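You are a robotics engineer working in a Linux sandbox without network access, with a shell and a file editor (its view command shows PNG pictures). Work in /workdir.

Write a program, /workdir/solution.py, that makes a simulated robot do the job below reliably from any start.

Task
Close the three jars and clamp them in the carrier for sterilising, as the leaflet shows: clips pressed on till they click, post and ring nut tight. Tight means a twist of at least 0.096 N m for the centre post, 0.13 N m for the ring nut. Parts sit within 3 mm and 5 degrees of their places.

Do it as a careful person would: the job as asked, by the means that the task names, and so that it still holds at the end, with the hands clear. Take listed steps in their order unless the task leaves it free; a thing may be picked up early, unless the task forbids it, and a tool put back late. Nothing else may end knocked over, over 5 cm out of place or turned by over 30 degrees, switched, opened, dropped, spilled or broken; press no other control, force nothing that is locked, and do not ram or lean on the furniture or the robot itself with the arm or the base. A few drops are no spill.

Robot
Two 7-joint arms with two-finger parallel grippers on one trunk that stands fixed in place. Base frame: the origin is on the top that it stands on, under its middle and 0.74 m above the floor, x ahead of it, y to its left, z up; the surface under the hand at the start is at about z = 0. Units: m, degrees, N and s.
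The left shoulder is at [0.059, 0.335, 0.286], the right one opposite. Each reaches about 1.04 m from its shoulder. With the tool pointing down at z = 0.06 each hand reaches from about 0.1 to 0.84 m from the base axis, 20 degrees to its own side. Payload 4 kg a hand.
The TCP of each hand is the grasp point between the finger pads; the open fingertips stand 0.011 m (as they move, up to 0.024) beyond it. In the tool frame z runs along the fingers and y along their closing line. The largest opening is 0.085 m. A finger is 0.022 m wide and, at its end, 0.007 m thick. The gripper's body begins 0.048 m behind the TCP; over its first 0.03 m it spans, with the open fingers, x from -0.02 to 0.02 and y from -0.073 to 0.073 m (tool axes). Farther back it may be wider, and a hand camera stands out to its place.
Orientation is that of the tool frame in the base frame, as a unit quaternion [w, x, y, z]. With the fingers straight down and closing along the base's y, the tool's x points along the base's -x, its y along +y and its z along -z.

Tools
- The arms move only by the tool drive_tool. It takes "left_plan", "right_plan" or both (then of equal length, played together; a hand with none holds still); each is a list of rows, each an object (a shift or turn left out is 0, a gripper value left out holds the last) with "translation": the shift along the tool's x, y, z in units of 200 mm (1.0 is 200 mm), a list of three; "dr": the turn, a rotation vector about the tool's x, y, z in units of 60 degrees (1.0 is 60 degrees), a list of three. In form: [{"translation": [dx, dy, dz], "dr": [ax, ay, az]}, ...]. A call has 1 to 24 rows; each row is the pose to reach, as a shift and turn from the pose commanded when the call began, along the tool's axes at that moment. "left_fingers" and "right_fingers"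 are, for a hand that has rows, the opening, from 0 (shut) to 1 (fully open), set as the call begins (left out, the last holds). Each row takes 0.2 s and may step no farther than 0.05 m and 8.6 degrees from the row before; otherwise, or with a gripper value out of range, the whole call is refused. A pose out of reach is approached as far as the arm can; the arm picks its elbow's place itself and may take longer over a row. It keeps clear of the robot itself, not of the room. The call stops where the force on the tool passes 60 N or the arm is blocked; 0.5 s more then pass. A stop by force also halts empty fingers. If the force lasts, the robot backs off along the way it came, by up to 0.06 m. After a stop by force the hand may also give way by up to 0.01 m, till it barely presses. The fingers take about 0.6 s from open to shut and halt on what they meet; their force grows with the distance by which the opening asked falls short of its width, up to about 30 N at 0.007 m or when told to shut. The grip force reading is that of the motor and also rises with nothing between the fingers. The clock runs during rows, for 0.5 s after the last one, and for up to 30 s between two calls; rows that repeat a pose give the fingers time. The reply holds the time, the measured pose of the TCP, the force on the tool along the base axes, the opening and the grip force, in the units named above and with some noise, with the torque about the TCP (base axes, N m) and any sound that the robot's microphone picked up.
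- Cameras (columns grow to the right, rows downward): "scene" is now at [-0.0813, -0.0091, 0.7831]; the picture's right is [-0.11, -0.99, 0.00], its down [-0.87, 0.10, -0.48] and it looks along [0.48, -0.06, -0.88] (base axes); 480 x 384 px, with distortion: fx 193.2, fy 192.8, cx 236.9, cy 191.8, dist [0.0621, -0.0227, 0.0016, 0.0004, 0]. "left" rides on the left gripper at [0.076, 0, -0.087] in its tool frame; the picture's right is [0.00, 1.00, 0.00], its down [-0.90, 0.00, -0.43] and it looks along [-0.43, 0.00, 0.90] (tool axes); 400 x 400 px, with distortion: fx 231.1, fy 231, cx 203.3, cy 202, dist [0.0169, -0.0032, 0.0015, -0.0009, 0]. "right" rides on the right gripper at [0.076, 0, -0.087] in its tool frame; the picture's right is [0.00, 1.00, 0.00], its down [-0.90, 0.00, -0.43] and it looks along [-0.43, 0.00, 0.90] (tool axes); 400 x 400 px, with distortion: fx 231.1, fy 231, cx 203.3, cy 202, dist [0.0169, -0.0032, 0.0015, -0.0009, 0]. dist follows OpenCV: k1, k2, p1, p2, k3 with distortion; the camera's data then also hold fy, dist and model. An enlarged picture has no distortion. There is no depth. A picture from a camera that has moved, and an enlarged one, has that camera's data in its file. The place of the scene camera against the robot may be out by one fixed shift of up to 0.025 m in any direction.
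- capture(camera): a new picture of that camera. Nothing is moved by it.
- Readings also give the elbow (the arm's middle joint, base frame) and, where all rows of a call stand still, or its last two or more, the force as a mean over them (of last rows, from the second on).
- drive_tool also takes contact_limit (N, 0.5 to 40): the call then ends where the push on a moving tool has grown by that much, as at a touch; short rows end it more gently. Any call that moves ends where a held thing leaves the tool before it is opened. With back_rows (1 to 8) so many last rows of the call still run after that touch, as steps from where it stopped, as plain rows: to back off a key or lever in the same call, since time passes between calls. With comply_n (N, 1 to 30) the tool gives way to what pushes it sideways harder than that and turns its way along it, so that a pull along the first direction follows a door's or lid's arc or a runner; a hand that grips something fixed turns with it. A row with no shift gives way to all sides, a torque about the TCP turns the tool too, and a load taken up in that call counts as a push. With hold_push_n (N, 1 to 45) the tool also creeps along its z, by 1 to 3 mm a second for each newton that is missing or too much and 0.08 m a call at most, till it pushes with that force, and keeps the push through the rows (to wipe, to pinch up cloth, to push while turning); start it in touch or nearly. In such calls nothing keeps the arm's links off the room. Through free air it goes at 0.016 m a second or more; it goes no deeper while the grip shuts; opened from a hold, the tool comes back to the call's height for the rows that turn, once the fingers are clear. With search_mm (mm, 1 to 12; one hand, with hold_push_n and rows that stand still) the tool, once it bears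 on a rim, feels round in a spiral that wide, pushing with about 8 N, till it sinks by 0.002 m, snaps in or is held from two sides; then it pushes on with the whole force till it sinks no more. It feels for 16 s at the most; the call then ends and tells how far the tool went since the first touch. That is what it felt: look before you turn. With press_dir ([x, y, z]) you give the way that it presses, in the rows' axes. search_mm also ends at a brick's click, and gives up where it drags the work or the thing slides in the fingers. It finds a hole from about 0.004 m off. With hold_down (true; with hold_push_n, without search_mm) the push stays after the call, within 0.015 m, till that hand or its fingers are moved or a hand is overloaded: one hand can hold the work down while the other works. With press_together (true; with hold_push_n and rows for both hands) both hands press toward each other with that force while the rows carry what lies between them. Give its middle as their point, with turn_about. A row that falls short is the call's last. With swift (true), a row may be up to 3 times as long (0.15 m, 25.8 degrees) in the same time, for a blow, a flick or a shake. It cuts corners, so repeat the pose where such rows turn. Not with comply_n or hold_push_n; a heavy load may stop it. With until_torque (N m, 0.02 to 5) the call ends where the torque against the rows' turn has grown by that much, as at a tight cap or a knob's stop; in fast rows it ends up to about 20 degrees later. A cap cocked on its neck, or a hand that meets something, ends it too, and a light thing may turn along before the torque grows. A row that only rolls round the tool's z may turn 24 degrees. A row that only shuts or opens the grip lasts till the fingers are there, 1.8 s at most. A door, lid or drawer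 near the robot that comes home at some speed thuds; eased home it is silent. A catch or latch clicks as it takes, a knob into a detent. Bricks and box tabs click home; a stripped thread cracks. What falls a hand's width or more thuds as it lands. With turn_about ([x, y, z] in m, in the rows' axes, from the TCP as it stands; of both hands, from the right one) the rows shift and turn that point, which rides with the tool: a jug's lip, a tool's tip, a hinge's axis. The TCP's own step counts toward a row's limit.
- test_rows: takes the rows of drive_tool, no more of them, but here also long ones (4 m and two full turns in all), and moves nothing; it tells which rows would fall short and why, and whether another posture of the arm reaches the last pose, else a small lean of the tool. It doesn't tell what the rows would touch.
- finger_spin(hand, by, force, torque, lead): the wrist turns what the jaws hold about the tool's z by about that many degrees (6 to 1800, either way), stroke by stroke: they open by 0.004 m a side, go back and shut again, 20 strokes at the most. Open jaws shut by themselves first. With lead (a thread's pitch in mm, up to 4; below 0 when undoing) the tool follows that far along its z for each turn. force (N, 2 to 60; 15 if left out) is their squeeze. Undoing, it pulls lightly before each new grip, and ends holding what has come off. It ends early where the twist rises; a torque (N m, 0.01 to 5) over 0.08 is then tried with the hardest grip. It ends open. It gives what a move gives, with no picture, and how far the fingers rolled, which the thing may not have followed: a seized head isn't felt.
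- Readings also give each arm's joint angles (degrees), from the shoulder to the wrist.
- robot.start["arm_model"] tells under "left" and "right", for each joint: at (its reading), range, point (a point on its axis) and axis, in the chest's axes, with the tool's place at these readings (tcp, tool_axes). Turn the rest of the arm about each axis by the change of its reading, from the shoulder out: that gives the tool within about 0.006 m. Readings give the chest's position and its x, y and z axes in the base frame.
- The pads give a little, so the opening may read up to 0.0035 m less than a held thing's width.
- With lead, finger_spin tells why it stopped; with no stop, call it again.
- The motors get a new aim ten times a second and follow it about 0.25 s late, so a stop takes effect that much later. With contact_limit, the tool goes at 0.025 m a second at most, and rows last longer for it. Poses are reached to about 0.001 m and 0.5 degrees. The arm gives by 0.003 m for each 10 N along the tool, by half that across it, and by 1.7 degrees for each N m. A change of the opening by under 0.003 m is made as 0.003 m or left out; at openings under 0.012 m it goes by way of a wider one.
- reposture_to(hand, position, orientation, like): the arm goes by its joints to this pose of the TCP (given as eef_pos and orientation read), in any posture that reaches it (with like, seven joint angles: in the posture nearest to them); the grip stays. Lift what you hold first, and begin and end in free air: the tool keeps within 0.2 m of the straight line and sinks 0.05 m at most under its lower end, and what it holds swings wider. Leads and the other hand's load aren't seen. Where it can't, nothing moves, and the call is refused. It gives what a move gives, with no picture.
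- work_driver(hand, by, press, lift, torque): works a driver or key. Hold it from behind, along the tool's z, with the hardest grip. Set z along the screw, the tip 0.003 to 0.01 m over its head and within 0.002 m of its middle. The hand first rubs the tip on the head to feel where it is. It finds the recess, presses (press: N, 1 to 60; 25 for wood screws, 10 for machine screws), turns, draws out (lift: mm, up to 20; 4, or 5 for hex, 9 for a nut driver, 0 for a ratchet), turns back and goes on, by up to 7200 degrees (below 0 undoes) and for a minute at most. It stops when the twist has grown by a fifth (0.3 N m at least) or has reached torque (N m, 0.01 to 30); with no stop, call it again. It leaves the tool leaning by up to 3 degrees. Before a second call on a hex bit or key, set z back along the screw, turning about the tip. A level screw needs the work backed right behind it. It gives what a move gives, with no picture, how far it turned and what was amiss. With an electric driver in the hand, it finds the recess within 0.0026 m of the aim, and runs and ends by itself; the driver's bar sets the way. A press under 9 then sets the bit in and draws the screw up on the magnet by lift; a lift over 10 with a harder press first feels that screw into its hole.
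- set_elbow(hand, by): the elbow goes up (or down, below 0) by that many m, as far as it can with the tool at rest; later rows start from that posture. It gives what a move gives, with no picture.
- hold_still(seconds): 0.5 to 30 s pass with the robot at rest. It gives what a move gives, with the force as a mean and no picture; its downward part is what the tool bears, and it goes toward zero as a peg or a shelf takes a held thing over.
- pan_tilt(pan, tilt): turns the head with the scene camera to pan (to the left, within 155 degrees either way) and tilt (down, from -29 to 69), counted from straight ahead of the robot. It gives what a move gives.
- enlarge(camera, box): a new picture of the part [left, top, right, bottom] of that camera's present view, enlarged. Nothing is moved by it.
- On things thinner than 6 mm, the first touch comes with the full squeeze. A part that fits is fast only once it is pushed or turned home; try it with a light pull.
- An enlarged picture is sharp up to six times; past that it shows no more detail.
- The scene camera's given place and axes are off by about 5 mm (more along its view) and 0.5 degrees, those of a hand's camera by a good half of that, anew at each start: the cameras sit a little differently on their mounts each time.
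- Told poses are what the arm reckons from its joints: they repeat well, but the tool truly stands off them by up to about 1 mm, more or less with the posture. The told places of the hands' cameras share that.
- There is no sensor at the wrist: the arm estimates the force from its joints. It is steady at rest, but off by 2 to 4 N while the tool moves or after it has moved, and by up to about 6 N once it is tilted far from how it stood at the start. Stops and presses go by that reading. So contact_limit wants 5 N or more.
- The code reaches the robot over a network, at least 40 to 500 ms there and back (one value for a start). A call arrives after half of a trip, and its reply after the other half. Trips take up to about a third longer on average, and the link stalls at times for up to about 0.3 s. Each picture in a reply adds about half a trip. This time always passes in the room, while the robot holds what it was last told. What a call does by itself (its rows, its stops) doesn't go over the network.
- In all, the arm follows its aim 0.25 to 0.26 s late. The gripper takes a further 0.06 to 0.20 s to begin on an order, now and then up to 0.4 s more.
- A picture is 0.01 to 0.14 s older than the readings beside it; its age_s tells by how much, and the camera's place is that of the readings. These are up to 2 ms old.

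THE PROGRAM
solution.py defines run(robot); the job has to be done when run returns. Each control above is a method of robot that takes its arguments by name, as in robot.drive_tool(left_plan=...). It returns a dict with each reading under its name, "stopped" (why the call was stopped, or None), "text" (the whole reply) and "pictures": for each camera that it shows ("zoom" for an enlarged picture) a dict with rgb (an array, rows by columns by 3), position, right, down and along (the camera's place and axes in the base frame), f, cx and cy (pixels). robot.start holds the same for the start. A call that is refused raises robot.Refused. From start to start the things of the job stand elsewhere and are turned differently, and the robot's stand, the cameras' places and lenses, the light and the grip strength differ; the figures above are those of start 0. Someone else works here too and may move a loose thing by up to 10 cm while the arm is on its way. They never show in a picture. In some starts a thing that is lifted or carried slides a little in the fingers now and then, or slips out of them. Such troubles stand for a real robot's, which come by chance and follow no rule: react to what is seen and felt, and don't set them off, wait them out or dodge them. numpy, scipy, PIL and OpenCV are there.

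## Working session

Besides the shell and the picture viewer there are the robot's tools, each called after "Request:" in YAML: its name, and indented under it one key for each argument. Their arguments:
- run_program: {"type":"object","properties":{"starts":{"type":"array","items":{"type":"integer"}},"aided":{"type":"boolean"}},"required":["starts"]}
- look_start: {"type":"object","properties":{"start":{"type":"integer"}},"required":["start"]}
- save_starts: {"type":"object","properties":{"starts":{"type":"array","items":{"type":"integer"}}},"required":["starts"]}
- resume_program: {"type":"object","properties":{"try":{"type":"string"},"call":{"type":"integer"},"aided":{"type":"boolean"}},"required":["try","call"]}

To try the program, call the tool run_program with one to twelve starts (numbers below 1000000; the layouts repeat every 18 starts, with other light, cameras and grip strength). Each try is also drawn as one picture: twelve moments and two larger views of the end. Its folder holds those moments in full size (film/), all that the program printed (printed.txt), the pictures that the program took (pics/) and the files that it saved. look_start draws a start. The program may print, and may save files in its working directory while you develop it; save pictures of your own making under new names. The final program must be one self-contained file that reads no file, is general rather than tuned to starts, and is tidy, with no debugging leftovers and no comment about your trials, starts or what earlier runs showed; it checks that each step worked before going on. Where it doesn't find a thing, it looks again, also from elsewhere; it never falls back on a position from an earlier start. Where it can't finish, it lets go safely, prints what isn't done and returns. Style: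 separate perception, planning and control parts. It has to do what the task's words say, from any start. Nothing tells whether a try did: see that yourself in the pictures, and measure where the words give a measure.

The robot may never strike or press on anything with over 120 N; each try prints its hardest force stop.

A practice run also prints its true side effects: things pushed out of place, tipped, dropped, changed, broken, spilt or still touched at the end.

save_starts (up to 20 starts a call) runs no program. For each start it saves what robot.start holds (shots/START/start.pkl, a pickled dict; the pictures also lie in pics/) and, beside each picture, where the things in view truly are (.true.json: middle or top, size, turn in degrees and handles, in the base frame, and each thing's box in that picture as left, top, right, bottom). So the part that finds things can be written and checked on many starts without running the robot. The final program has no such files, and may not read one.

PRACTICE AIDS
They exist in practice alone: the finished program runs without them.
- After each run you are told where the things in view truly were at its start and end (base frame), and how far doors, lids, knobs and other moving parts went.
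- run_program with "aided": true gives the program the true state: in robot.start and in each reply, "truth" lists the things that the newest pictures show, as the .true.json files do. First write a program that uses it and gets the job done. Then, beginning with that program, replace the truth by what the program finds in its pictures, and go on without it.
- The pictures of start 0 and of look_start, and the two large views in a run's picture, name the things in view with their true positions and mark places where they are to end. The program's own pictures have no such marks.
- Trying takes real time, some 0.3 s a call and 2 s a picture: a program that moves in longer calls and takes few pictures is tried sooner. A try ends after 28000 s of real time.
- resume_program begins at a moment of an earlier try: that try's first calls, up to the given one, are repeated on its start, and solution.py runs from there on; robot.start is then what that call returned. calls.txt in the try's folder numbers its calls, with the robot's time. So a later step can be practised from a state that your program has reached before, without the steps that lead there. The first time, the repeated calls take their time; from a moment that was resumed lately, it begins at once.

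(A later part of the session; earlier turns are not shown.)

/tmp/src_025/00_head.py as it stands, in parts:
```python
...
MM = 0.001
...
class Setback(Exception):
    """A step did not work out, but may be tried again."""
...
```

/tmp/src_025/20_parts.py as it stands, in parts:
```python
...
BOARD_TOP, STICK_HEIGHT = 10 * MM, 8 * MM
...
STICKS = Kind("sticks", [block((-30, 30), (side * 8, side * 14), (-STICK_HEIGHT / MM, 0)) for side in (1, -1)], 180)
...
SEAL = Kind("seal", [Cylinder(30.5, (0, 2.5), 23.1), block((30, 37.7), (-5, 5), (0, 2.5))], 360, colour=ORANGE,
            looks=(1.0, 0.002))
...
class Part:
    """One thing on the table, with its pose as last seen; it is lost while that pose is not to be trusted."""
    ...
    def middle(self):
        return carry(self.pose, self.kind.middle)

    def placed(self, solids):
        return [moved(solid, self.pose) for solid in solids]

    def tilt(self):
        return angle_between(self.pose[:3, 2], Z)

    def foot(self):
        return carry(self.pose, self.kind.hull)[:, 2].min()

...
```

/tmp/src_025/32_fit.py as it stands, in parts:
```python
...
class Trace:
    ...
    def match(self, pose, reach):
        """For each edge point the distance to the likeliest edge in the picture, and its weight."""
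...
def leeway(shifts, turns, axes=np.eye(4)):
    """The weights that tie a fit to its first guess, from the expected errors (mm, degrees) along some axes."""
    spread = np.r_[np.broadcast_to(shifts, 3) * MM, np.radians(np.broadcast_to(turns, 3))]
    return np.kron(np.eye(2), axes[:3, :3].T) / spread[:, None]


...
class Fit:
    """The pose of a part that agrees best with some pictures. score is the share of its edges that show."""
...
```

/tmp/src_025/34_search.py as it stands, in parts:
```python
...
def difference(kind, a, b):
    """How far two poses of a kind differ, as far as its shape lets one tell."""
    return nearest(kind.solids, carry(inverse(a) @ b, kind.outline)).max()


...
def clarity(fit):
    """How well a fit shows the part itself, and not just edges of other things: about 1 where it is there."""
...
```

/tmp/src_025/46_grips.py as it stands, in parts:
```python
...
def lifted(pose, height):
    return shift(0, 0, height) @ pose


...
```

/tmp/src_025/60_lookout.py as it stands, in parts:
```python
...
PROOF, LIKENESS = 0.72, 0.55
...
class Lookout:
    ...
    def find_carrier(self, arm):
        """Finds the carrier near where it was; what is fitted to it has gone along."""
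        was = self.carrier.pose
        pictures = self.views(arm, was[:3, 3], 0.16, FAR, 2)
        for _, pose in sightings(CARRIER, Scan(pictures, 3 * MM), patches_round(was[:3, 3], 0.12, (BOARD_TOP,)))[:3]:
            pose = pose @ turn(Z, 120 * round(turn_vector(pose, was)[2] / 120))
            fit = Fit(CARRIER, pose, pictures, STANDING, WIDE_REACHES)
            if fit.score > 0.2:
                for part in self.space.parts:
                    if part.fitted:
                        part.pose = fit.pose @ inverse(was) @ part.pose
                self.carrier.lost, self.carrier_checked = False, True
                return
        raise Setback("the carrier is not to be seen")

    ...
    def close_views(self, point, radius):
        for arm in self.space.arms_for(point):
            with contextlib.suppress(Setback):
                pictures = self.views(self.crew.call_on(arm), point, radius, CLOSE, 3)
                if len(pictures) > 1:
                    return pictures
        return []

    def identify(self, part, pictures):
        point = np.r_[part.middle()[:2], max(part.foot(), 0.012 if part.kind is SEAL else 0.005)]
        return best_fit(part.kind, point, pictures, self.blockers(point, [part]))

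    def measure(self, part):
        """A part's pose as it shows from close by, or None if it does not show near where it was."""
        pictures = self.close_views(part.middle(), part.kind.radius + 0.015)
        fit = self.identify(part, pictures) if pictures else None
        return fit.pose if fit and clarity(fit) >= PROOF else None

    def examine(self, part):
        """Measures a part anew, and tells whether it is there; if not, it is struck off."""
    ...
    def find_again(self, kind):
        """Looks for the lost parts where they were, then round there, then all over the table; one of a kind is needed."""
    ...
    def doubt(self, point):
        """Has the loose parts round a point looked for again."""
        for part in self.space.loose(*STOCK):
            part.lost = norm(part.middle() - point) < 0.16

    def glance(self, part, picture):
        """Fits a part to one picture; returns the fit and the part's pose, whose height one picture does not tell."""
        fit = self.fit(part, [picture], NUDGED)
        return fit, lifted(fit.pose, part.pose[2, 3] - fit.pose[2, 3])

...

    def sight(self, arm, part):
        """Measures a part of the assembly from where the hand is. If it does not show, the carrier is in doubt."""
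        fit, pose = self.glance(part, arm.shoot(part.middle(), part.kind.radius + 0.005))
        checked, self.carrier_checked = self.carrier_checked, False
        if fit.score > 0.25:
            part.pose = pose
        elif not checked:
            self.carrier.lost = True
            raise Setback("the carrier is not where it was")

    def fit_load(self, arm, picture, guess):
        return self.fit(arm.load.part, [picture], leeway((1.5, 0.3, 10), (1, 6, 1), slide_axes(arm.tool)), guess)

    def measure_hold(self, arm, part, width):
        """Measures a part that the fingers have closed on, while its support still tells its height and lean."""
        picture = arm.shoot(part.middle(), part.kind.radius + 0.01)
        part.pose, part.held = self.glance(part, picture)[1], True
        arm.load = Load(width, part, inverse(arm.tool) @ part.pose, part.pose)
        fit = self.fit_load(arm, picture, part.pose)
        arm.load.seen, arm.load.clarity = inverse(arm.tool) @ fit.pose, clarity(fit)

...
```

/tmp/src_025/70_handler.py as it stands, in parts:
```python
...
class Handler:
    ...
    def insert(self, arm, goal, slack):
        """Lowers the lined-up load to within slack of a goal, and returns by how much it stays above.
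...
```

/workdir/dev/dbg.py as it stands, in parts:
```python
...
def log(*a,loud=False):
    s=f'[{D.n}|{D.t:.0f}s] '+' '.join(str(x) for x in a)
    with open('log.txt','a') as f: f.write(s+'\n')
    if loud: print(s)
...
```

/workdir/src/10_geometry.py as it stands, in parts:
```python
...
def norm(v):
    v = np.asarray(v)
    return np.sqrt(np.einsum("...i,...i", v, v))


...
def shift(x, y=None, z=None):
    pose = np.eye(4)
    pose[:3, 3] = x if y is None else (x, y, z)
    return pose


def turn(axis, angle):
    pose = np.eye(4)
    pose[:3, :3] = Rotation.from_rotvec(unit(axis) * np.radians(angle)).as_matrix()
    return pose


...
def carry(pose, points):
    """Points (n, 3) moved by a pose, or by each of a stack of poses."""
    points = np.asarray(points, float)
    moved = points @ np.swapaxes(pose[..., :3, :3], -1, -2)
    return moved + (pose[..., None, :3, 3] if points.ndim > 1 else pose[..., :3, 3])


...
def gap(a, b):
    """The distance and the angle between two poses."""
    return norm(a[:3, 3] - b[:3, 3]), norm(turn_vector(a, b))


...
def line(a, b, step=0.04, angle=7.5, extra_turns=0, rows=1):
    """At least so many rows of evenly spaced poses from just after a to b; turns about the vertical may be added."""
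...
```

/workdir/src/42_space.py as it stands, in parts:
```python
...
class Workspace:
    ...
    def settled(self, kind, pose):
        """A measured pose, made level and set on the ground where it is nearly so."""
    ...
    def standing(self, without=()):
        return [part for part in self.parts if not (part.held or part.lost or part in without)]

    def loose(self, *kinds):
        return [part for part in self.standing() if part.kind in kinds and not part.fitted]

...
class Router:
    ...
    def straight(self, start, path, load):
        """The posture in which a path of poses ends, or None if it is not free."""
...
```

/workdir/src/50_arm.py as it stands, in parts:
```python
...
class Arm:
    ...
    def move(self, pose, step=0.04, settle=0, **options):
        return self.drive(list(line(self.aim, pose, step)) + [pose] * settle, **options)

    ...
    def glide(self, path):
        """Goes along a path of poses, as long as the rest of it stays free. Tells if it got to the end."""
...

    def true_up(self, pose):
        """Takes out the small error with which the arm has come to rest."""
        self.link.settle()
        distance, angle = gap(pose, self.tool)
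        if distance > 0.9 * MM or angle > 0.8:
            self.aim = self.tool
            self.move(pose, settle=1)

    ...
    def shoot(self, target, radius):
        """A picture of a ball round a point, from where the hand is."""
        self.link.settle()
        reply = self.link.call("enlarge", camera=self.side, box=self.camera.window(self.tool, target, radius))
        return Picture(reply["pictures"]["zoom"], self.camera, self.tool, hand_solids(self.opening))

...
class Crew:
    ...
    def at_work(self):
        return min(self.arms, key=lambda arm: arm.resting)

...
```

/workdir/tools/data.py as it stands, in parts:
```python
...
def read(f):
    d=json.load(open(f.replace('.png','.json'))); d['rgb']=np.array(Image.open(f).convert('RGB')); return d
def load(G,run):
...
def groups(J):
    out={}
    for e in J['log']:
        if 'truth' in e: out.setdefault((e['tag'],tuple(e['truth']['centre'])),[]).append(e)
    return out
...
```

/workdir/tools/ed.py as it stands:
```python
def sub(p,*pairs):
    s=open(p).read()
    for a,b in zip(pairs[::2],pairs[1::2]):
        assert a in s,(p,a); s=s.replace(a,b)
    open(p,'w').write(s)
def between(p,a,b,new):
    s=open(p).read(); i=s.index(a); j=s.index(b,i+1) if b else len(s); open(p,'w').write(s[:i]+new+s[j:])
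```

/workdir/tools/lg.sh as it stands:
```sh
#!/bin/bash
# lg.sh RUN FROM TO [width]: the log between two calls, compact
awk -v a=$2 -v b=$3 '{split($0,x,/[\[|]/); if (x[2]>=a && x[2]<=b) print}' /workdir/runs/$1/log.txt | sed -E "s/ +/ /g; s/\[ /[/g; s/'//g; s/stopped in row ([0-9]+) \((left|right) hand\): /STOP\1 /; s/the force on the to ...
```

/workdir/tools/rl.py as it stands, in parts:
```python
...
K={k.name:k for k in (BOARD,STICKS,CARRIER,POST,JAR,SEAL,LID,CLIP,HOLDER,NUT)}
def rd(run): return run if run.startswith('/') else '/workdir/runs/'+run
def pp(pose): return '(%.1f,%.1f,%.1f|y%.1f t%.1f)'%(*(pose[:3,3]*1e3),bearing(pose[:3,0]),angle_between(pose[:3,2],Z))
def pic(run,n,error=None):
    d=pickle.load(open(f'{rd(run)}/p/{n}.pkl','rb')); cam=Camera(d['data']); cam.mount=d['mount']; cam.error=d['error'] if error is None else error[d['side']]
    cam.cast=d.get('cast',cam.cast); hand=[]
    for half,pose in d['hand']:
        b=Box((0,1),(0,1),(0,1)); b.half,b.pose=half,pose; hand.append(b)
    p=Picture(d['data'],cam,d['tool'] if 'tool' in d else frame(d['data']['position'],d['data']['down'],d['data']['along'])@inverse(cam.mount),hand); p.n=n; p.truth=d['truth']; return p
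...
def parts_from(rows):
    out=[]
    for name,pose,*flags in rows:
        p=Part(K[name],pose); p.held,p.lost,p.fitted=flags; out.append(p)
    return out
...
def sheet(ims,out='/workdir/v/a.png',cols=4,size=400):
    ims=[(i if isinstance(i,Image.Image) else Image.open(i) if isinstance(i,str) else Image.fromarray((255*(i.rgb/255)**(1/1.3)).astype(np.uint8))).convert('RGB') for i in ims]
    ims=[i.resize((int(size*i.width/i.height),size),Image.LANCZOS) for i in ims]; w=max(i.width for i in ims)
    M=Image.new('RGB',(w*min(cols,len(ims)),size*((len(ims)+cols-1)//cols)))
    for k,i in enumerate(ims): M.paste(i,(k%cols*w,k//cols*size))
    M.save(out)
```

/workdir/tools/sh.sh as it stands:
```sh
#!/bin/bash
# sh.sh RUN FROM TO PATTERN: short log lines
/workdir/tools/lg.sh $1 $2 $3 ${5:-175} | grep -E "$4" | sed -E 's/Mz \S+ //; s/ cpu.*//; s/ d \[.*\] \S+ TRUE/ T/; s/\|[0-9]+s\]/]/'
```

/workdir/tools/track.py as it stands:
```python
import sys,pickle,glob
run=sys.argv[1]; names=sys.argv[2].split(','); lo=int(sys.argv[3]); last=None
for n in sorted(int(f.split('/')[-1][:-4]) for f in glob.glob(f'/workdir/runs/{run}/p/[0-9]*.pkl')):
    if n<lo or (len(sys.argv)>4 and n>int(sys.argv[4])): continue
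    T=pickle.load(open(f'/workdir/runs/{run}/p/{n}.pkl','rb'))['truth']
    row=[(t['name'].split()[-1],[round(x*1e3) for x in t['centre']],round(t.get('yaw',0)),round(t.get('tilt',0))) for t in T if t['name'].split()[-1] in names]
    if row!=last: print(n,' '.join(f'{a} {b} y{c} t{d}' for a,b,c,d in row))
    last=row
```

```bash
cd /workdir; cat > /tmp/e.py <<'E'
import sys; sys.path.insert(0,'/workdir/tools')
from ed import *
p='src/60_lookout.py'
between(p,"    def sight(self, arm, part):","    def fit_load(",'''    def sight(self, arm, part):
        """Measures a part of the assembly from where the hand is, or from a little aside where the load hides it.

        If it does not show, the carrier is in doubt.
        """
        here, checked, self.carrier_checked = arm.aim, self.carrier_checked, False
        for aside in (0, 0.025, -0.025):
            if not aside or arm.sidestep(lifted(here @ shift(0, aside, 0), 0.01)):
                arm.load.part.pose = arm.tool @ arm.load.hold
                fit, pose = self.glance(part, arm.shoot(part.middle(), part.kind.radius + 0.005))
                if aside:
                    arm.move(here)
                if fit.score > 0.25 and fit.support > 40:
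                    part.pose = pose
                    return
        if not checked:
            self.carrier.lost = True
            raise Setback("the carrier is not where it was")

''')
sub(p,'''        """Finds the carrier near where it was; what is fitted to it has gone along."""''',
'''        """Finds the carrier near where it was. If it has clearly moved, what is fitted to it has gone along."""''',
'''                for part in self.space.parts:
                    if part.fitted:
''','''                distance, angle = gap(was, fit.pose)
                for part in self.space.parts:
                    if part.fitted and (distance > 3 * MM or angle > 5):
''')
sub('src/50_arm.py','''    def true_up(self, pose):''','''    def sidestep(self, pose):
        """Goes straight to a pose nearby if the way is free, and tells if it did."""
        path = line(self.aim, pose)
        return self.router.straight(self.posture, path, self.load) is not None and self.glide(path)

    def true_up(self, pose):''')
E
python /tmp/e.py; cd tools;  grep -n "does not lie" ../runs/02[345]*/log.txt | cut -c1-150; ./sh.sh 025_start68 0 2000 "does not lie" 200 | head -3
```

```text
../runs/023_start1/log.txt:346:[381|675s] CLEAR HAND <run_path>.Setback: the seal does not lie as it should
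../runs/023_start1/log.txt:441:[470|789s] CLEAR HAND <run_path>.Setback: the seal does not lie as it should
../runs/023_start1/log.txt:496:[508|848s] CLEAR HAND <run_path>.Setback: the seal does not lie as it should
../runs/023_start1/log.txt:535:[545|889s] CLEAR HAND <run_path>.Setback: the seal does not lie as it should
../runs/023_start1/log.txt:587:[580|935s] CLEAR HAND <run_path>.Setback: the seal does not lie as it should
../runs/023_start4/log.txt:580:[597|1036s] CLEAR HAND <run_path>.Setback: the seal does not lie as it should
../runs/023_start5/log.txt:430:[451|852s] CLEAR HAND <run_path>.Setback: the seal does not lie as it should
../runs/023_start5/log.txt:469:[488|904s] CLEAR HAND <run_path>.Setback: the seal does not lie as it should
../runs/023_start6/log.txt:961:[946|1560s] CLEAR HAND <run_path>.Setback: the holder does not lie as it should
../runs/023_start7/log.txt:446:[488|833s] CLEAR HAND <run_path>.Setback: the seal does not lie as it should
../runs/025_start68/log.txt:450:[485|894s] CLEAR HAND <run_path>.Setback: the seal does not lie as it should
[485] CLEAR HAND <run_path>.Setback: the seal does not lie as it should
```

```bash
cd /workdir/tools; ./lg.sh 025_start68 448 486 190 | cut -c1-190; python track.py 025_start68 seal 440 560 | cut -c1-200; ls ../runs/025_start68/o/04[78]*
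```

```text
[448|834s] . drive l 7 [348.7 -54.8 125.8] F [-0.9, -0.1, -0.3] Mz -0.14 o 0.052 g 0.0 
[450|838s] . drive l 7 {hold_push_n: 15} [349.1 -56. 112.9] F [-1.9, 1.7, 15.2] Mz 0.03 o 0.0528 g 3.2 
[451|840s] . drive l 1 {fingers: 0.659} [349. -55.7 113.1] F [-0.8, 0.1, 0.5] Mz -0.02 o 0.056 g 0.1 
[452|841s] . drive l 3 [348.8 -55.3 151.4] F [-1.5, -0.4, -0.1] Mz -0.11 o 0.056 g 0.1 
[452|841s] press 0.3 mm above cpu 0.1
[453|842s] . drive l 1 {fingers: 0.612} [348.9 -55.3 151.1] F [-1.6, -0.3, -0.1] Mz -0.11 o 0.052 g 0.0 
[454|846s] . drive l 14 [349.1 -54.1 124.4] F [-0.7, -0.2, 2.0] Mz -0.06 o 0.052 g 0.1 
[456|848s] . drive l 2 [348.6 -55.4 125.7] F [-2.0, -0.9, 0.5] Mz -0.14 o 0.052 g 0.0 
[457|850s] . drive l 7 {hold_push_n: 15} [349.3 -56. 112.7] F [-2.4, 2.9, 15.1] Mz -0.17 o 0.0528 g 2.6 
[458|852s] . drive l 1 {fingers: 0.659} [349.2 -55.9 113.1] F [-0.8, 0.5, 0.8] Mz -0.17 o 0.056 g 0.1 
[459|853s] . drive l 3 [348.3 -55.8 150.5] F [-0.7, 1.5, 0.1] Mz -0.14 o 0.056 g 0.1 
[459|853s] press 0.1 mm above cpu 0.2
[459|853s] check_seat
[461|855s] fit seal 0.53/280 c0.60 (348.9,-55.8,89.5|y-177.9 t6.0) d [0.3 -1.1 0.3] 6.2 TRUE(346,-56,91|y-90 t0 z90-93)
[462|858s] . drive l 7 [345.7 -128.9 258.2] F [-1.9, 0.5, -0.5] Mz -0.16 o 0.056 g 0.1 
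[464|859s] view left cpu 0.8
[465|862s] . drive l 4 [336. -116. 261.7] F [-0.3, -0.3, -0.2] Mz 0.0 o 0.056 g 0.1 
[466|864s] . drive l 4 [325. -102.6 265.4] F [-0.1, 0.2, 1.6] Mz -0.09 o 0.056 g 0.0 
[467|865s] . drive l 4 [313.8 -88.8 268.6] F [-1.2, 0.5, -0.1] Mz -0.2 o 0.056 g 0.0 
[468|867s] . drive l 4 [303.6 -75.1 272.1] F [-0.8, 0.2, -0.5] Mz -0.06 o 0.056 g 0.0 
[469|868s] . drive l 4 [292.3 -61.8 276.1] F [0.0, -0.1, 0.9] Mz -0.05 o 0.056 g 0.1 
[470|870s] . drive l 4 [282. -48.8 280.1] F [0.7, 0.2, 0.7] Mz -0.14 o 0.056 g 0.1 
[471|871s] . drive l 4 [271.5 -34.7 283.1] F [-0.3, 0.2, -0.2] Mz -0.08 o 0.056 g 0.1 
[472|873s] . drive l 4 [260.5 -21.6 286.9] F [-0.8, 0.2, 2.9] Mz -0.07 o 0.056 g 0.1 
[473|874s] . drive l 4 [250. -8. 290.4] F [-1.1, -0.2, 1.8] Mz -0.12 o 0.056 g 0.0 
[474|876s] . drive l 4 [239.2 5.2 294.4] F [0.6, 1.0, 0.6] Mz -0.16 o 0.056 g 0.0 
[475|877s] . drive l 1 [236.9 9.4 294.7] F [-1.1, -0.8, 1.9] Mz 0.03 o 0.056 g 0.0 
[477|878s] view left cpu 1.7
[478|880s] . drive l 4 [259.2 15.2 292.4] F [0.0, 1.8, 2.3] Mz -0.09 o 0.056 g 0.1 
[479|882s] . drive l 4 [280.8 20.3 290.1] F [-0.4, 1.2, 1.8] Mz -0.15 o 0.056 g 0.1 
[480|884s] . drive l 4 [303.4 26.2 286.8] F [-1.6, 0.2, 1.0] Mz -0.04 o 0.056 g 0.0 
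[481|885s] . drive l 4 [325.4 32.7 283.7] F [-0.3, 0.7, -0.1] Mz -0.08 o 0.056 g 0.1 
[482|891s] . drive l 24 [458.5 67.4 268.1] F [-2.4, 1.1, -1.4] Mz -0.06 o 0.056 g 0.0 
[483|893s] . drive l 9 [508.4 81.2 260.9] F [-2.1, 1.4, -0.8] Mz 0.02 o 0.056 g 0.0 
[485|894s] view left cpu 1.1
[485|894s] identify seal 0.67 c0.89 (349.0,-56.6,91.5|y-40.1 t0.5) mid [351.8 -58.9 92.7] TRUE(346,-56,91|y-90 t0 z90-93) [464, 477, 485]
[485|894s] CLEAR HAND <run_path>.Setback: the seal does not lie as it should
[486|899s] . drive l 7 [354.1 -133.5 262.8] F [-1.6, 1.1, 0.0] Mz -0.07 o 0.056 g 0.1 
441 seal [269, 235, 19] y-90 t0 seal [345, -56, 103] y-89 t0 seal [436, -3, 91] y151 t0
461 seal [269, 235, 19] y-90 t0 seal [346, -56, 91] y-90 t0 seal [436, -3, 91] y151 t0
514 seal [269, 235, 19] y-90 t0 seal [346, -57, 91] y-88 t0 seal [436, -3, 91] y151 t0
517 seal [269, 235, 19] y-90 t0 seal [345, -56, 116] y-89 t0 seal [436, -3, 91] y151 t0
520 seal [269, 235, 19] y-90 t0 seal [345, -54, 115] y-90 t0 seal [436, -3, 91] y151 t0
524 seal [269, 235, 19] y-90 t0 seal [344, -54, 102] y-90 t0 seal [436, -3, 91] y151 t0
542 seal [269, 235, 19] y-90 t0 seal [346, -56, 91] y-90 t0 seal [436, -3, 91] y151 t0
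../runs/025_start68/o/0485_id_seal.jpg
```

```bash
cd /workdir/tools; cat rl.py | head -50; grep -h -A1 "check_seat" ../runs/02[45]*/log.txt | grep " fit " | awk '{print $3,$4,$(NF-5)}' | sed 's/\// /' | python -c "
import sys,collections
d=collections.defaultdict(list)
for l in sys.stdin:
    p=l.split(); d[p[0]].append(p[1:])
for k,v in d.items(): print(k,' '.join(f'{a}/{c}' for a,b,c in v))
"
```

```text
"""Loads pictures, fits and states that a development run saved."""
import sys,pickle,glob,time,json; sys.path.insert(0,'/workdir/tools')
from data import source
G=source('89'); globals().update({k:v for k,v in G.items() if not k.startswith('__')})
from PIL import Image
import viz
np.set_printoptions(precision=1,suppress=True,linewidth=200)
K={k.name:k for k in (BOARD,STICKS,CARRIER,POST,JAR,SEAL,LID,CLIP,HOLDER,NUT)}
def rd(run): return run if run.startswith('/') else '/workdir/runs/'+run
def pp(pose): return '(%.1f,%.1f,%.1f|y%.1f t%.1f)'%(*(pose[:3,3]*1e3),bearing(pose[:3,0]),angle_between(pose[:3,2],Z))
def pic(run,n,error=None):
    d=pickle.load(open(f'{rd(run)}/p/{n}.pkl','rb')); cam=Camera(d['data']); cam.mount=d['mount']; cam.error=d['error'] if error is None else error[d['side']]
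    cam.cast=d.get('cast',cam.cast); hand=[]
    for half,pose in d['hand']:
        b=Box((0,1),(0,1),(0,1)); b.half,b.pose=half,pose; hand.append(b)
    p=Picture(d['data'],cam,d['tool'] if 'tool' in d else frame(d['data']['position'],d['data']['down'],d['data']['along'])@inverse(cam.mount),hand); p.n=n; p.truth=d['truth']; return p
def numbers(run): return sorted(int(f.split('/')[-1][:-4]) for f in glob.glob(rd(run)+'/p/[0-9]*.pkl'))
def errors(run):
    out={}
    for n in numbers(run)[:70]:
        d=pickle.load(open(f'{rd(run)}/p/{n}.pkl','rb')); out[d['side']]=d['error']
    return out
def parts_from(rows):
    out=[]
    for name,pose,*flags in rows:
        p=Part(K[name],pose); p.held,p.lost,p.fitted=flags; out.append(p)
    return out
def states(run): return sorted(glob.glob(rd(run)+'/state*.pkl'),key=lambda f:int(f.split('state')[-1][:-4]))
def sheet(ims,out='/workdir/v/a.png',cols=4,size=400):
    ims=[(i if isinstance(i,Image.Image) else Image.open(i) if isinstance(i,str) else Image.fromarray((255*(i.rgb/255)**(1/1.3)).astype(np.uint8))).convert('RGB') for i in ims]
    ims=[i.resize((int(size*i.width/i.height),size),Image.LANCZOS) for i in ims]; w=max(i.width for i in ims)
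    M=Image.new('RGB',(w*min(cols,len(ims)),size*((len(ims)+cols-1)//cols)))
    for k,i in enumerate(ims): M.paste(i,(k%cols*w,k//cols*size))
    M.save(out)
seal 0.65/0.7 0.69/0.1 0.70/0.4 0.74/-0.7 0.74/-1.5 0.74/-0.7 0.54/-0.9 0.76/-0.7 0.77/-0.1 0.74/0. 0.73/0.9 0.76/-1.1 0.74/-1.1 0.75/-0.3 0.78/-1.2 0.71/-1.2 0.73/-0.1 0.71/-0.3 0.71/-0.1 0.75/-1. 0.72/-1.5 0.75/-0. 0.77/-1.4 0.77/-0.2 0.59/-1.6 0.53/-1.1 0.56/-1.7 0.73/-1.2 0.74/-0.9 0.75/-1. 0.75/-0.4 0.70/-1.4 0.74/-0.8 0.70/-1.2 0.77/0.1 0.74/-1.4 0.77/-1.
jar 0.53/-1.4 0.63/-0.3 0.59/-0.6 0.63/2. 0.62/-0.2 0.59/-1.1 0.69/-0.8 0.63/-0.4 0.65/0.1 0.51/1. 0.59/-1.1 0.60/-0.6 0.62/-0.7 0.62/-0.2 0.58/0. 0.54/3. 0.46/0.3 0.64/-0.6 0.51/-2.4 0.59/-1. 0.62/-0.9 0.62/-1.4 0.69/0.2 0.58/-0.8 0.62/-0.8 0.63/-0.4 0.58/2. 0.61/-1.3 0.57/-0.2 0.60/0.8 0.66/-1.9 0.69/-0.7 0.61/-1.3
holder 0.80/0.3 0.70/1. 0.69/-0.3 0.69/-0.4 0.68/0.7 0.77/0.2 0.70/-0.1 0.70/-0. 0.77/-0.4 0.80/0.3 0.72/0.2
```

```bash
cd /workdir/tools; export OMP_NUM_THREADS=1; grep -h -A1 "check_seat" ../runs/02[45]*/log.txt | grep " fit " | sed -E 's/.* fit ([a-z]+) .*\] ([0-9.]+) TRUE.*/\1 \2/' | sort -k1,1 -k2,2n | awk '{a[$1]=a[$1]" "$2} END{for(k in a) print k,a[k]}'; cat > t5.py <<'E'
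from rl import *
run='025_start68'
F=pickle.load(open(rd(run)+'/p/fit461_seal.pkl','rb')); parts=parts_from(F['parts']); mid=carry(F['guess'],SEAL.middle)
bl=[s for p in parts if not p.lost and norm(p.middle()-mid)<p.kind.radius+0.1 for s in p.placed(p.kind.opaque)]
for ns in ([461],[464,477,485]):
  for name,g in (('as is',F['guess']),('turned 40',F['guess']@turn(Z,40)),('turned 8',F['guess']@turn(Z,8)),('up 6',lifted(F['guess'],0.006)),('aside 8',shift(0.008,0,0)@F['guess'])):
    f=Fit(SEAL,g,[pic(run,n) for n in ns],leeway(4,6),blockers=bl); print(ns,name,'%.2f c%.2f'%(f.score,clarity(f)),np.array(gap(g,f.pose))*[1e3,1],pp(f.pose))
sheet([pic(run,n) for n in (461,464,477,485)],size=350)
E
python t5.py
```

```text
jar  0.0 0.1 0.1 0.2 0.2 0.3 0.5 0.5 0.5 0.6 0.6 0.7 0.8 0.8 0.8 0.8 0.9 0.9 0.9 1.0 1.1 1.5 1.7 1.8 2.0 2.0 2.2 2.3 2.5 2.6 3.1 3.7 3.7
holder  0.3 0.3 0.3 0.3 0.5 0.5 0.5 0.6 0.6 0.8 1.3
seal  1.4 1.6 1.8 1.9 1.9 2.0 2.1 2.1 2.1 2.1 2.1 2.2 2.2 2.3 2.3 2.4 2.4 2.4 2.4 2.4 2.4 2.4 2.5 2.5 2.5 2.6 2.7 2.7 2.7 2.8 2.9 2.9 3.2 3.9 6.2 6.8 7.7
[461] as is 0.53 c0.60 [0.9 6.2] (348.9,-55.8,89.5|y-177.9 t6.0)
[461] turned 40 0.50 c0.55 [1.  6.2] (348.8,-55.8,89.8|y-138.7 t6.1)
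[461] turned 8 0.54 c0.57 [1.1 7.9] (349.2,-55.9,88.8|y-176.1 t6.6)
[461] up 6 0.69 c1.06 [3.5 0.6] (348.9,-56.3,92.0|y-179.3 t0.5)
[461] aside 8 0.34 c0.25 [2.2 7.7] (356.3,-54.9,91.4|y179.6 t7.7)
[464, 477, 485] as is 0.66 c0.93 [2.7 1.5] (348.9,-56.5,91.5|y-179.3 t1.5)
[464, 477, 485] turned 40 0.62 c0.81 [2.6 4.3] (348.9,-56.6,91.3|y-143.4 t2.0)
[464, 477, 485] turned 8 0.66 c0.92 [2.7 7.8] (348.9,-56.5,91.5|y-179.3 t1.5)
[464, 477, 485] up 6 0.70 c0.94 [3.8 0.4] (348.9,-56.5,91.7|y-179.4 t0.4)
[464, 477, 485] aside 8 0.37 c0.22 [1.1 3.9] (356.3,-54.1,89.6|y-178.9 t3.9)
```

View /workdir/v/a.png

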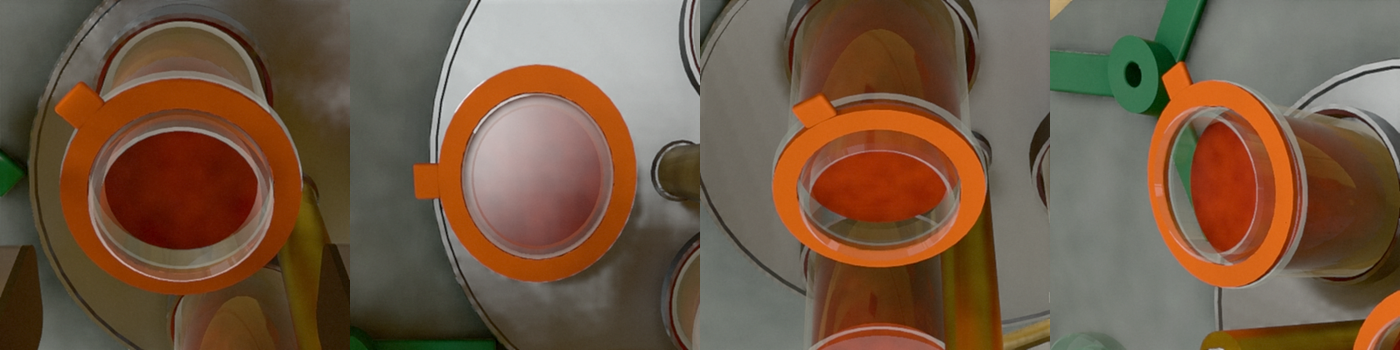

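```bash
cd /workdir/tools; export OMP_NUM_THREADS=1; cat > t5.py <<'E'
from rl import *
import re
for f in sorted(glob.glob('/workdir/runs/02[45]*/log.txt')):
    run=f.split('/')[-2]; L=open(f).read().split('\n')
    for i,l in enumerate(L):
        if l.endswith('check_seat'):
            n,kind=re.match(r'\[(\d+)\|\d+s\]   fit (\w+)',L[i+1]).groups()
            for l2 in L[i+2:i+60]:
                if 'DONE' in l2 or 'CLEAR' in l2: break
                if 'identify' in l2:
                    ns=eval(l2[l2.rindex('['):]); F=pickle.load(open(rd(run)+f'/p/fit{n}_{kind}.pkl','rb')); k=K[kind]; parts=parts_from(F['parts']); mid=carry(F['guess'],k.middle)
                    bl=[s for p in parts if not p.lost and norm(p.middle()-mid)<p.kind.radius+0.1 for s in p.placed(p.kind.opaque)]
                    g=F['guess']; fit=Fit(k,g,[pic(run,n) for n in ns],leeway(4,6),blockers=bl); print(run,n,kind,'%.2f c%.2f'%(fit.score,clarity(fit)),np.array(gap(g,fit.pose))*[1e3,1],pp(g),pp(fit.pose))
E
python t5.py; grep -n "SEAL = " -A8 ../src/20_parts.py
```

```text
025_start55 389 seal 0.81 c1.13 [2.8 0.7] (433.2,-5.3,89.2|y59.9 t0.0) (434.2,-6.9,91.2|y59.7 t0.6)
025_start63 307 jar 0.58 c1.26 [1.4 0.1] (433.9,-6.7,18.7|y-14.6 t0.0) (433.7,-6.6,20.1|y-14.6 t0.1)
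025_start67 329 jar 0.61 c1.23 [2.3 0.2] (433.9,-6.9,18.7|y-30.4 t0.0) (433.8,-6.4,20.9|y-30.4 t0.2)
025_start68 410 seal 0.70 c1.05 [2.5 1.2] (434.4,-4.9,89.2|y60.4 t0.0) (434.3,-6.3,91.3|y60.9 t1.0)
025_start68 461 seal 0.66 c0.93 [2.7 1.5] (348.7,-55.0,89.2|y-179.6 t0.0) (348.9,-56.5,91.5|y-179.3 t1.5)
025_start68 542 seal 0.71 c0.95 [2.7 0.6] (348.2,-55.3,89.2|y-179.6 t0.0) (349.4,-56.6,91.3|y179.8 t0.2)
51:SEAL = Kind("seal", [Cylinder(30.5, (0, 2.5), 23.1), block((30, 37.7), (-5, 5), (0, 2.5))], 360, colour=ORANGE,
52-            looks=(1.0, 0.002))
53-LID = Kind("lid", [Cylinder(30.7, (0, 12.3)), Cylinder(12.1, (12.3, 15))], 0, (Z, -Z), PALE_GREEN, opaque=[], looks=(0.993, 0.003),
54-           shown=[Cylinder(30.7, (0.2, 10.7)), Circle(29, 12.4), Circle(24.6, 0), Circle(23.7, 7.8),
55-                  Circle(12.1, 12.3), Circle(12.1, 15)])
56-CLIP = Kind("clip", [block((-34, 34), (-7, 7), (26, 28)), block((-9, 9), (-7, 7), (38, 40))]
57-            + [block((side * a, side * b), (-7, 7), zs) for side in (1, -1)
58-               for a, b, zs in ((32.4, 34, (0, 26)), (30.4, 32.4, (1, 3)), (7, 9, (28, 38)))], 180, (Z, Y, X, -Z))
59-HOLDER = Kind("holder", [Cylinder(14, (0, 16.2), 4.4)]
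```

```bash
cd /workdir; cat > /tmp/e.py <<'E'
import sys; sys.path.insert(0,'/workdir/tools')
from ed import *
p='src/60_lookout.py'
between(p,"    def check_seat(self, part):",None,'''    def shows_in_place(self, part, pictures):
        fit = self.fit(part, pictures, leeway(4, 6))
        distance, angle = gap(part.pose, fit.pose)
        return fit.score > 0.4 and distance < 5 * MM and angle < 3.5

    def check_seat(self, part):
        """Makes sure that a part just let go lies as it should; in doubt, it is looked at from all sides."""
        ball = part.middle(), part.kind.radius + 0.01
        if not (self.shows_in_place(part, [self.crew.at_work().shoot(*ball)])
                or self.shows_in_place(part, self.close_views(*ball))):
            raise Setback(f"the {part.kind.name} does not lie as it should")


''')
between(p,"    def measure(self, part):","    def find_again(",'''    def examine(self, part):
        """Measures a part anew from close by, and tells whether it is there; if not, it is struck off."""
        kind, pictures = part.kind, self.close_views(part.middle(), part.kind.radius + 0.015)
        fit = self.identify(part, pictures) if pictures else None
        if not fit or clarity(fit) < PROOF or any(other.kind is kind and difference(kind, other.pose, fit.pose) < 4 * MM
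                                                  for other in self.space.standing([part])):
            self.space.parts.remove(part)
            return False
        part.pose, part.lost = self.space.settled(kind, fit.pose), False
        on_sticks = kind is SEAL and part.tilt() < 1 and abs(part.foot() - BOARD_TOP - STICK_HEIGHT) < 1 * MM
        if on_sticks and all(norm(sticks.middle() - part.middle()) > 0.04 for sticks in self.space.loose(STICKS)):
            self.space.parts.append(Part(STICKS, part.pose))
        return True

''')
E
python /tmp/e.py; awk 'length>120{print FILENAME":"FNR": "$0}' src/*.py; sed -n 120,200p dev/dbg.py; cat dev/all.py
```

```text
src/20_parts.py:42: CARRIER = Kind("carrier", [Cylinder(98, (0, 6.5)), Cylinder(95, (6.5, 8.7)), Cylinder(11, (8.7, 14.3)), Cylinder(4, (14.3, 29))]
src/20_parts.py:53: LID = Kind("lid", [Cylinder(30.7, (0, 12.3)), Cylinder(12.1, (12.3, 15))], 0, (Z, -Z), PALE_GREEN, opaque=[], looks=(0.993, 0.003),
src/20_parts.py:60:               + [block((12, 65.8), (-7.5, 7.5), (0.5, 3.8), turn(Z, angle)) for angle in (0, 120, 240)], 120, (Z, -Z), GREEN,
src/20_parts.py:62: NUT = Kind("nut", [Cylinder(13.9, (0, 14.1)), Cylinder(12, (14.1, 17.2)), Torus(15.9, 6.4, shift(0, 0, 34.1 * MM) @ turn(X, 90))],
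src/30_picture.py:10:     """A camera; error is the move from where it is told to be to where it truly is, cast the colour it gives to grey."""
src/32_fit.py:56:         places = steps[1:-1] + np.clip((after - before) / np.maximum(4 * here - 2 * before - 2 * after, 1e-6), -0.5, 0.5)
src/34_search.py:56:         sides = (np.einsum("nji,nj->ni", poses[:, :3, :3], eye - carry(poses, self.kind.middle)) @ self.SIDES.T).argmax(1)
src/34_search.py:71:     points, moves = np.float32(carry(inverse(picture.pose), points))[..., None], np.float32(shifts @ picture.pose[:3, :3]).T
src/40_kin.py:89:         elbow = along * unit(reach) + np.sqrt(upper ** 2 - along ** 2) * np.c_[np.sin(swivel), np.cos(swivel)] @ across.T
src/42_space.py:94:         + [(3, 5, share, 0.052) for share in (0.25, 0.5, 0.75)] + [(3, 5, 1.0, 0.06), (5, 6, 0.5, 0.047), (5, 6, 1.0, 0.044)]
src/42_space.py:120:         return sorted(self.arms, key=lambda arm: 0.24 * (arm is not busy if busy else arm.resting) - self.aside(arm, point))
src/42_space.py:220:             and all(room[run].min() > min(room[end], room[-1]) - 2 * MM for run, end in ((lead, 0), (tail, -1)) if len(run)))
src/46_grips.py:59:     tips = [(lean, 11 * np.cos(np.radians(lean)) - 22.5, 11 * np.sin(np.radians(lean)) - 5.5) for lean in range(0, 91, 15)]
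src/46_grips.py:69:     POST: grip_family(18, [(0, 0, 70)], seats=True) + grip_family(18, [(35, 1, 66), (45, 0, 66), (55, -1, 66), (90, -7, 55)]),
src/46_grips.py:79:     + grip_family(68, both_ways((35, 3.5, 12), (45, 2.3, 12), (55, 0.8, 13), (70, -1.7, 16), (90, -5.5, 15), (110, -1.7, 16)), ALONG_X)
src/48_moves.py:56:             for outward, height, lean in ((3.5, 13.5, 12), (3.5, 4, 12), (-2.3, 3.2, 12), (-2.3, 1.3, 0), (0.3, 1.3, 0))]
src/48_moves.py:161:         for cost, index, posture in self.holds(arm, part, grips, tools, np.array([grip.cost for grip in grips]), arm.posture):
src/48_moves.py:242:         """The simplest move for any of the loose parts that belong on a seat; one that lies on the carrier goes first."""
src/50_arm.py:91:         """Turns the tool clockwise round the vertical through a point, by step in each row, sinking by lead for each turn."""
src/50_arm.py:93:         return self.drive([lifted(turned_about(self.aim, point, -Z, turned), -lead * turned / 360) for turned in angles], **options)
src/50_arm.py:97:         reply = self.link.call("finger_spin", hand=self.side, by=angle, force=20, lead=np.sign(angle) * lead / MM, **options)
src/50_arm.py:187:     RESTS = {"left": shift(0.08, 0.42, 0.33) @ turn(Z, 150) @ DOWN, "right": shift(0.17, -0.26, 0.44) @ turn(Z, 180) @ DOWN}
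src/60_lookout.py:98:         fit = Fit(CARRIER, self.carrier.pose, pictures, leeway((5, 5, 0.01), (0.01, 0.01, 5)), WIDE_REACHES, calibrate=True)
src/60_lookout.py:235:         """Looks for the lost parts where they were, then round there, then all over the table; one of a kind is needed."""
src/60_lookout.py:308:             slid = max([slid] + [self.fit_load(arm, picture, guess) for guess in slips(arm.tool, still.guess)], key=clarity)
src/70_handler.py:121:         """Bears on a part with the fingertips, held as in one of some grips, and returns by how much they stay above."""
src/80_job.py:19:         ways = {POST: self.screw_post, SEAL: self.roll_seal, LID: self.seat_lid, CLIP: self.press_clip, NUT: self.screw_nut}
src/80_job.py:44:         if not any(max(self.handler.press(seal, grips, push) for grips in SEAL_PRESSES) < 2 * MM for push in SEAL_PUSHES):
    if not sys.exc_info()[0]: return _clear(self,arm)
    D.setbacks+=1; log('CLEAR HAND',traceback.format_exc().strip().split('\n')[-1][:130])
    if D.setbacks>globals().get('LIMIT',9): raise Enough()
    return _clear(self,arm)
Handler.clear_hand=clear
_fill=Job.fill
def fill(self,seat):
    r=_fill(self,seat); self.link.call('hold_still',seconds=0.5)
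    pickle.dump(state(self),open(f'state{D.n}.pkl','wb')); log('DONE',seat.kind.name,seat.part and pp(seat.part.pose),seat.part and true_near(seat.kind,seat.part.middle())); return r
Job.fill=fill
def restore(robot,blob,fresh=False):
    S=pickle.loads(base64.b64decode(blob)); D.n=3 if fresh else S['n']+3
    start=robot.start; start['arm_model']=S['model']; start.setdefault('pictures',{})
    for side in('left','right'): start['pictures'][side]=robot.capture(camera=side)['pictures'][side]
    r=robot.hold_still(seconds=0.5); start.update({k:v for k,v in r.items() if k!='pictures'})
    global find_board
    find_board=lambda link:S['board']
    job=Job(robot); space=job.crew.space; space.parts=[]
    for name,pose,*flags in S['parts']:
        p=job.lookout.carrier if name=='carrier' else Part(KINDS[name],pose)
        p.pose=pose; p.held,p.lost,p.fitted=flags; space.parts.append(p)
    for seat,i in zip(job.seats,S['seats']): seat.part=None if i is None else space.parts[i]
    for a,s in zip(job.crew.arms,S['arms']):
        a.aim,a.camera.error,a.camera.mount,a.resting=s['aim'],s['error'],s['mount'],s['resting']
        a.camera.cast,a.rest_posture=s['cast'],s['rest']
        if fresh: a.aim,a.resting,a.rest_posture=a.tool,False,a.posture; continue
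        a.load=Load(s['opening'],None if s['part'] is None else space.parts[s['part']],s['hold'])
    return job
def checkpoint(job):
    job.link.call('hold_still',seconds=0.5); pickle.dump(state(job),open(f'state{D.n}.pkl','wb')); log('CHECKPOINT')
def begin(robot):
    if 'BLOB' in globals(): return restore(robot,BLOB)
    job=Job(robot); job.lookout.survey(); checkpoint(job); return job
def run(robot):
    t0=time.time()
    try:
        job=begin(robot)
        for seat in job.seats:
            if not seat.part: job.fill(seat)
        job.wind_up()
    except Exception: log(traceback.format_exc()[-500:],loud=True)
    log('END real %.0f min cpu %.0f min rss %.0f MB'%((time.time()-t0)/60,time.process_time()/60,resource.getrusage(resource.RUSAGE_SELF).ru_maxrss/1024),loud=True)
```

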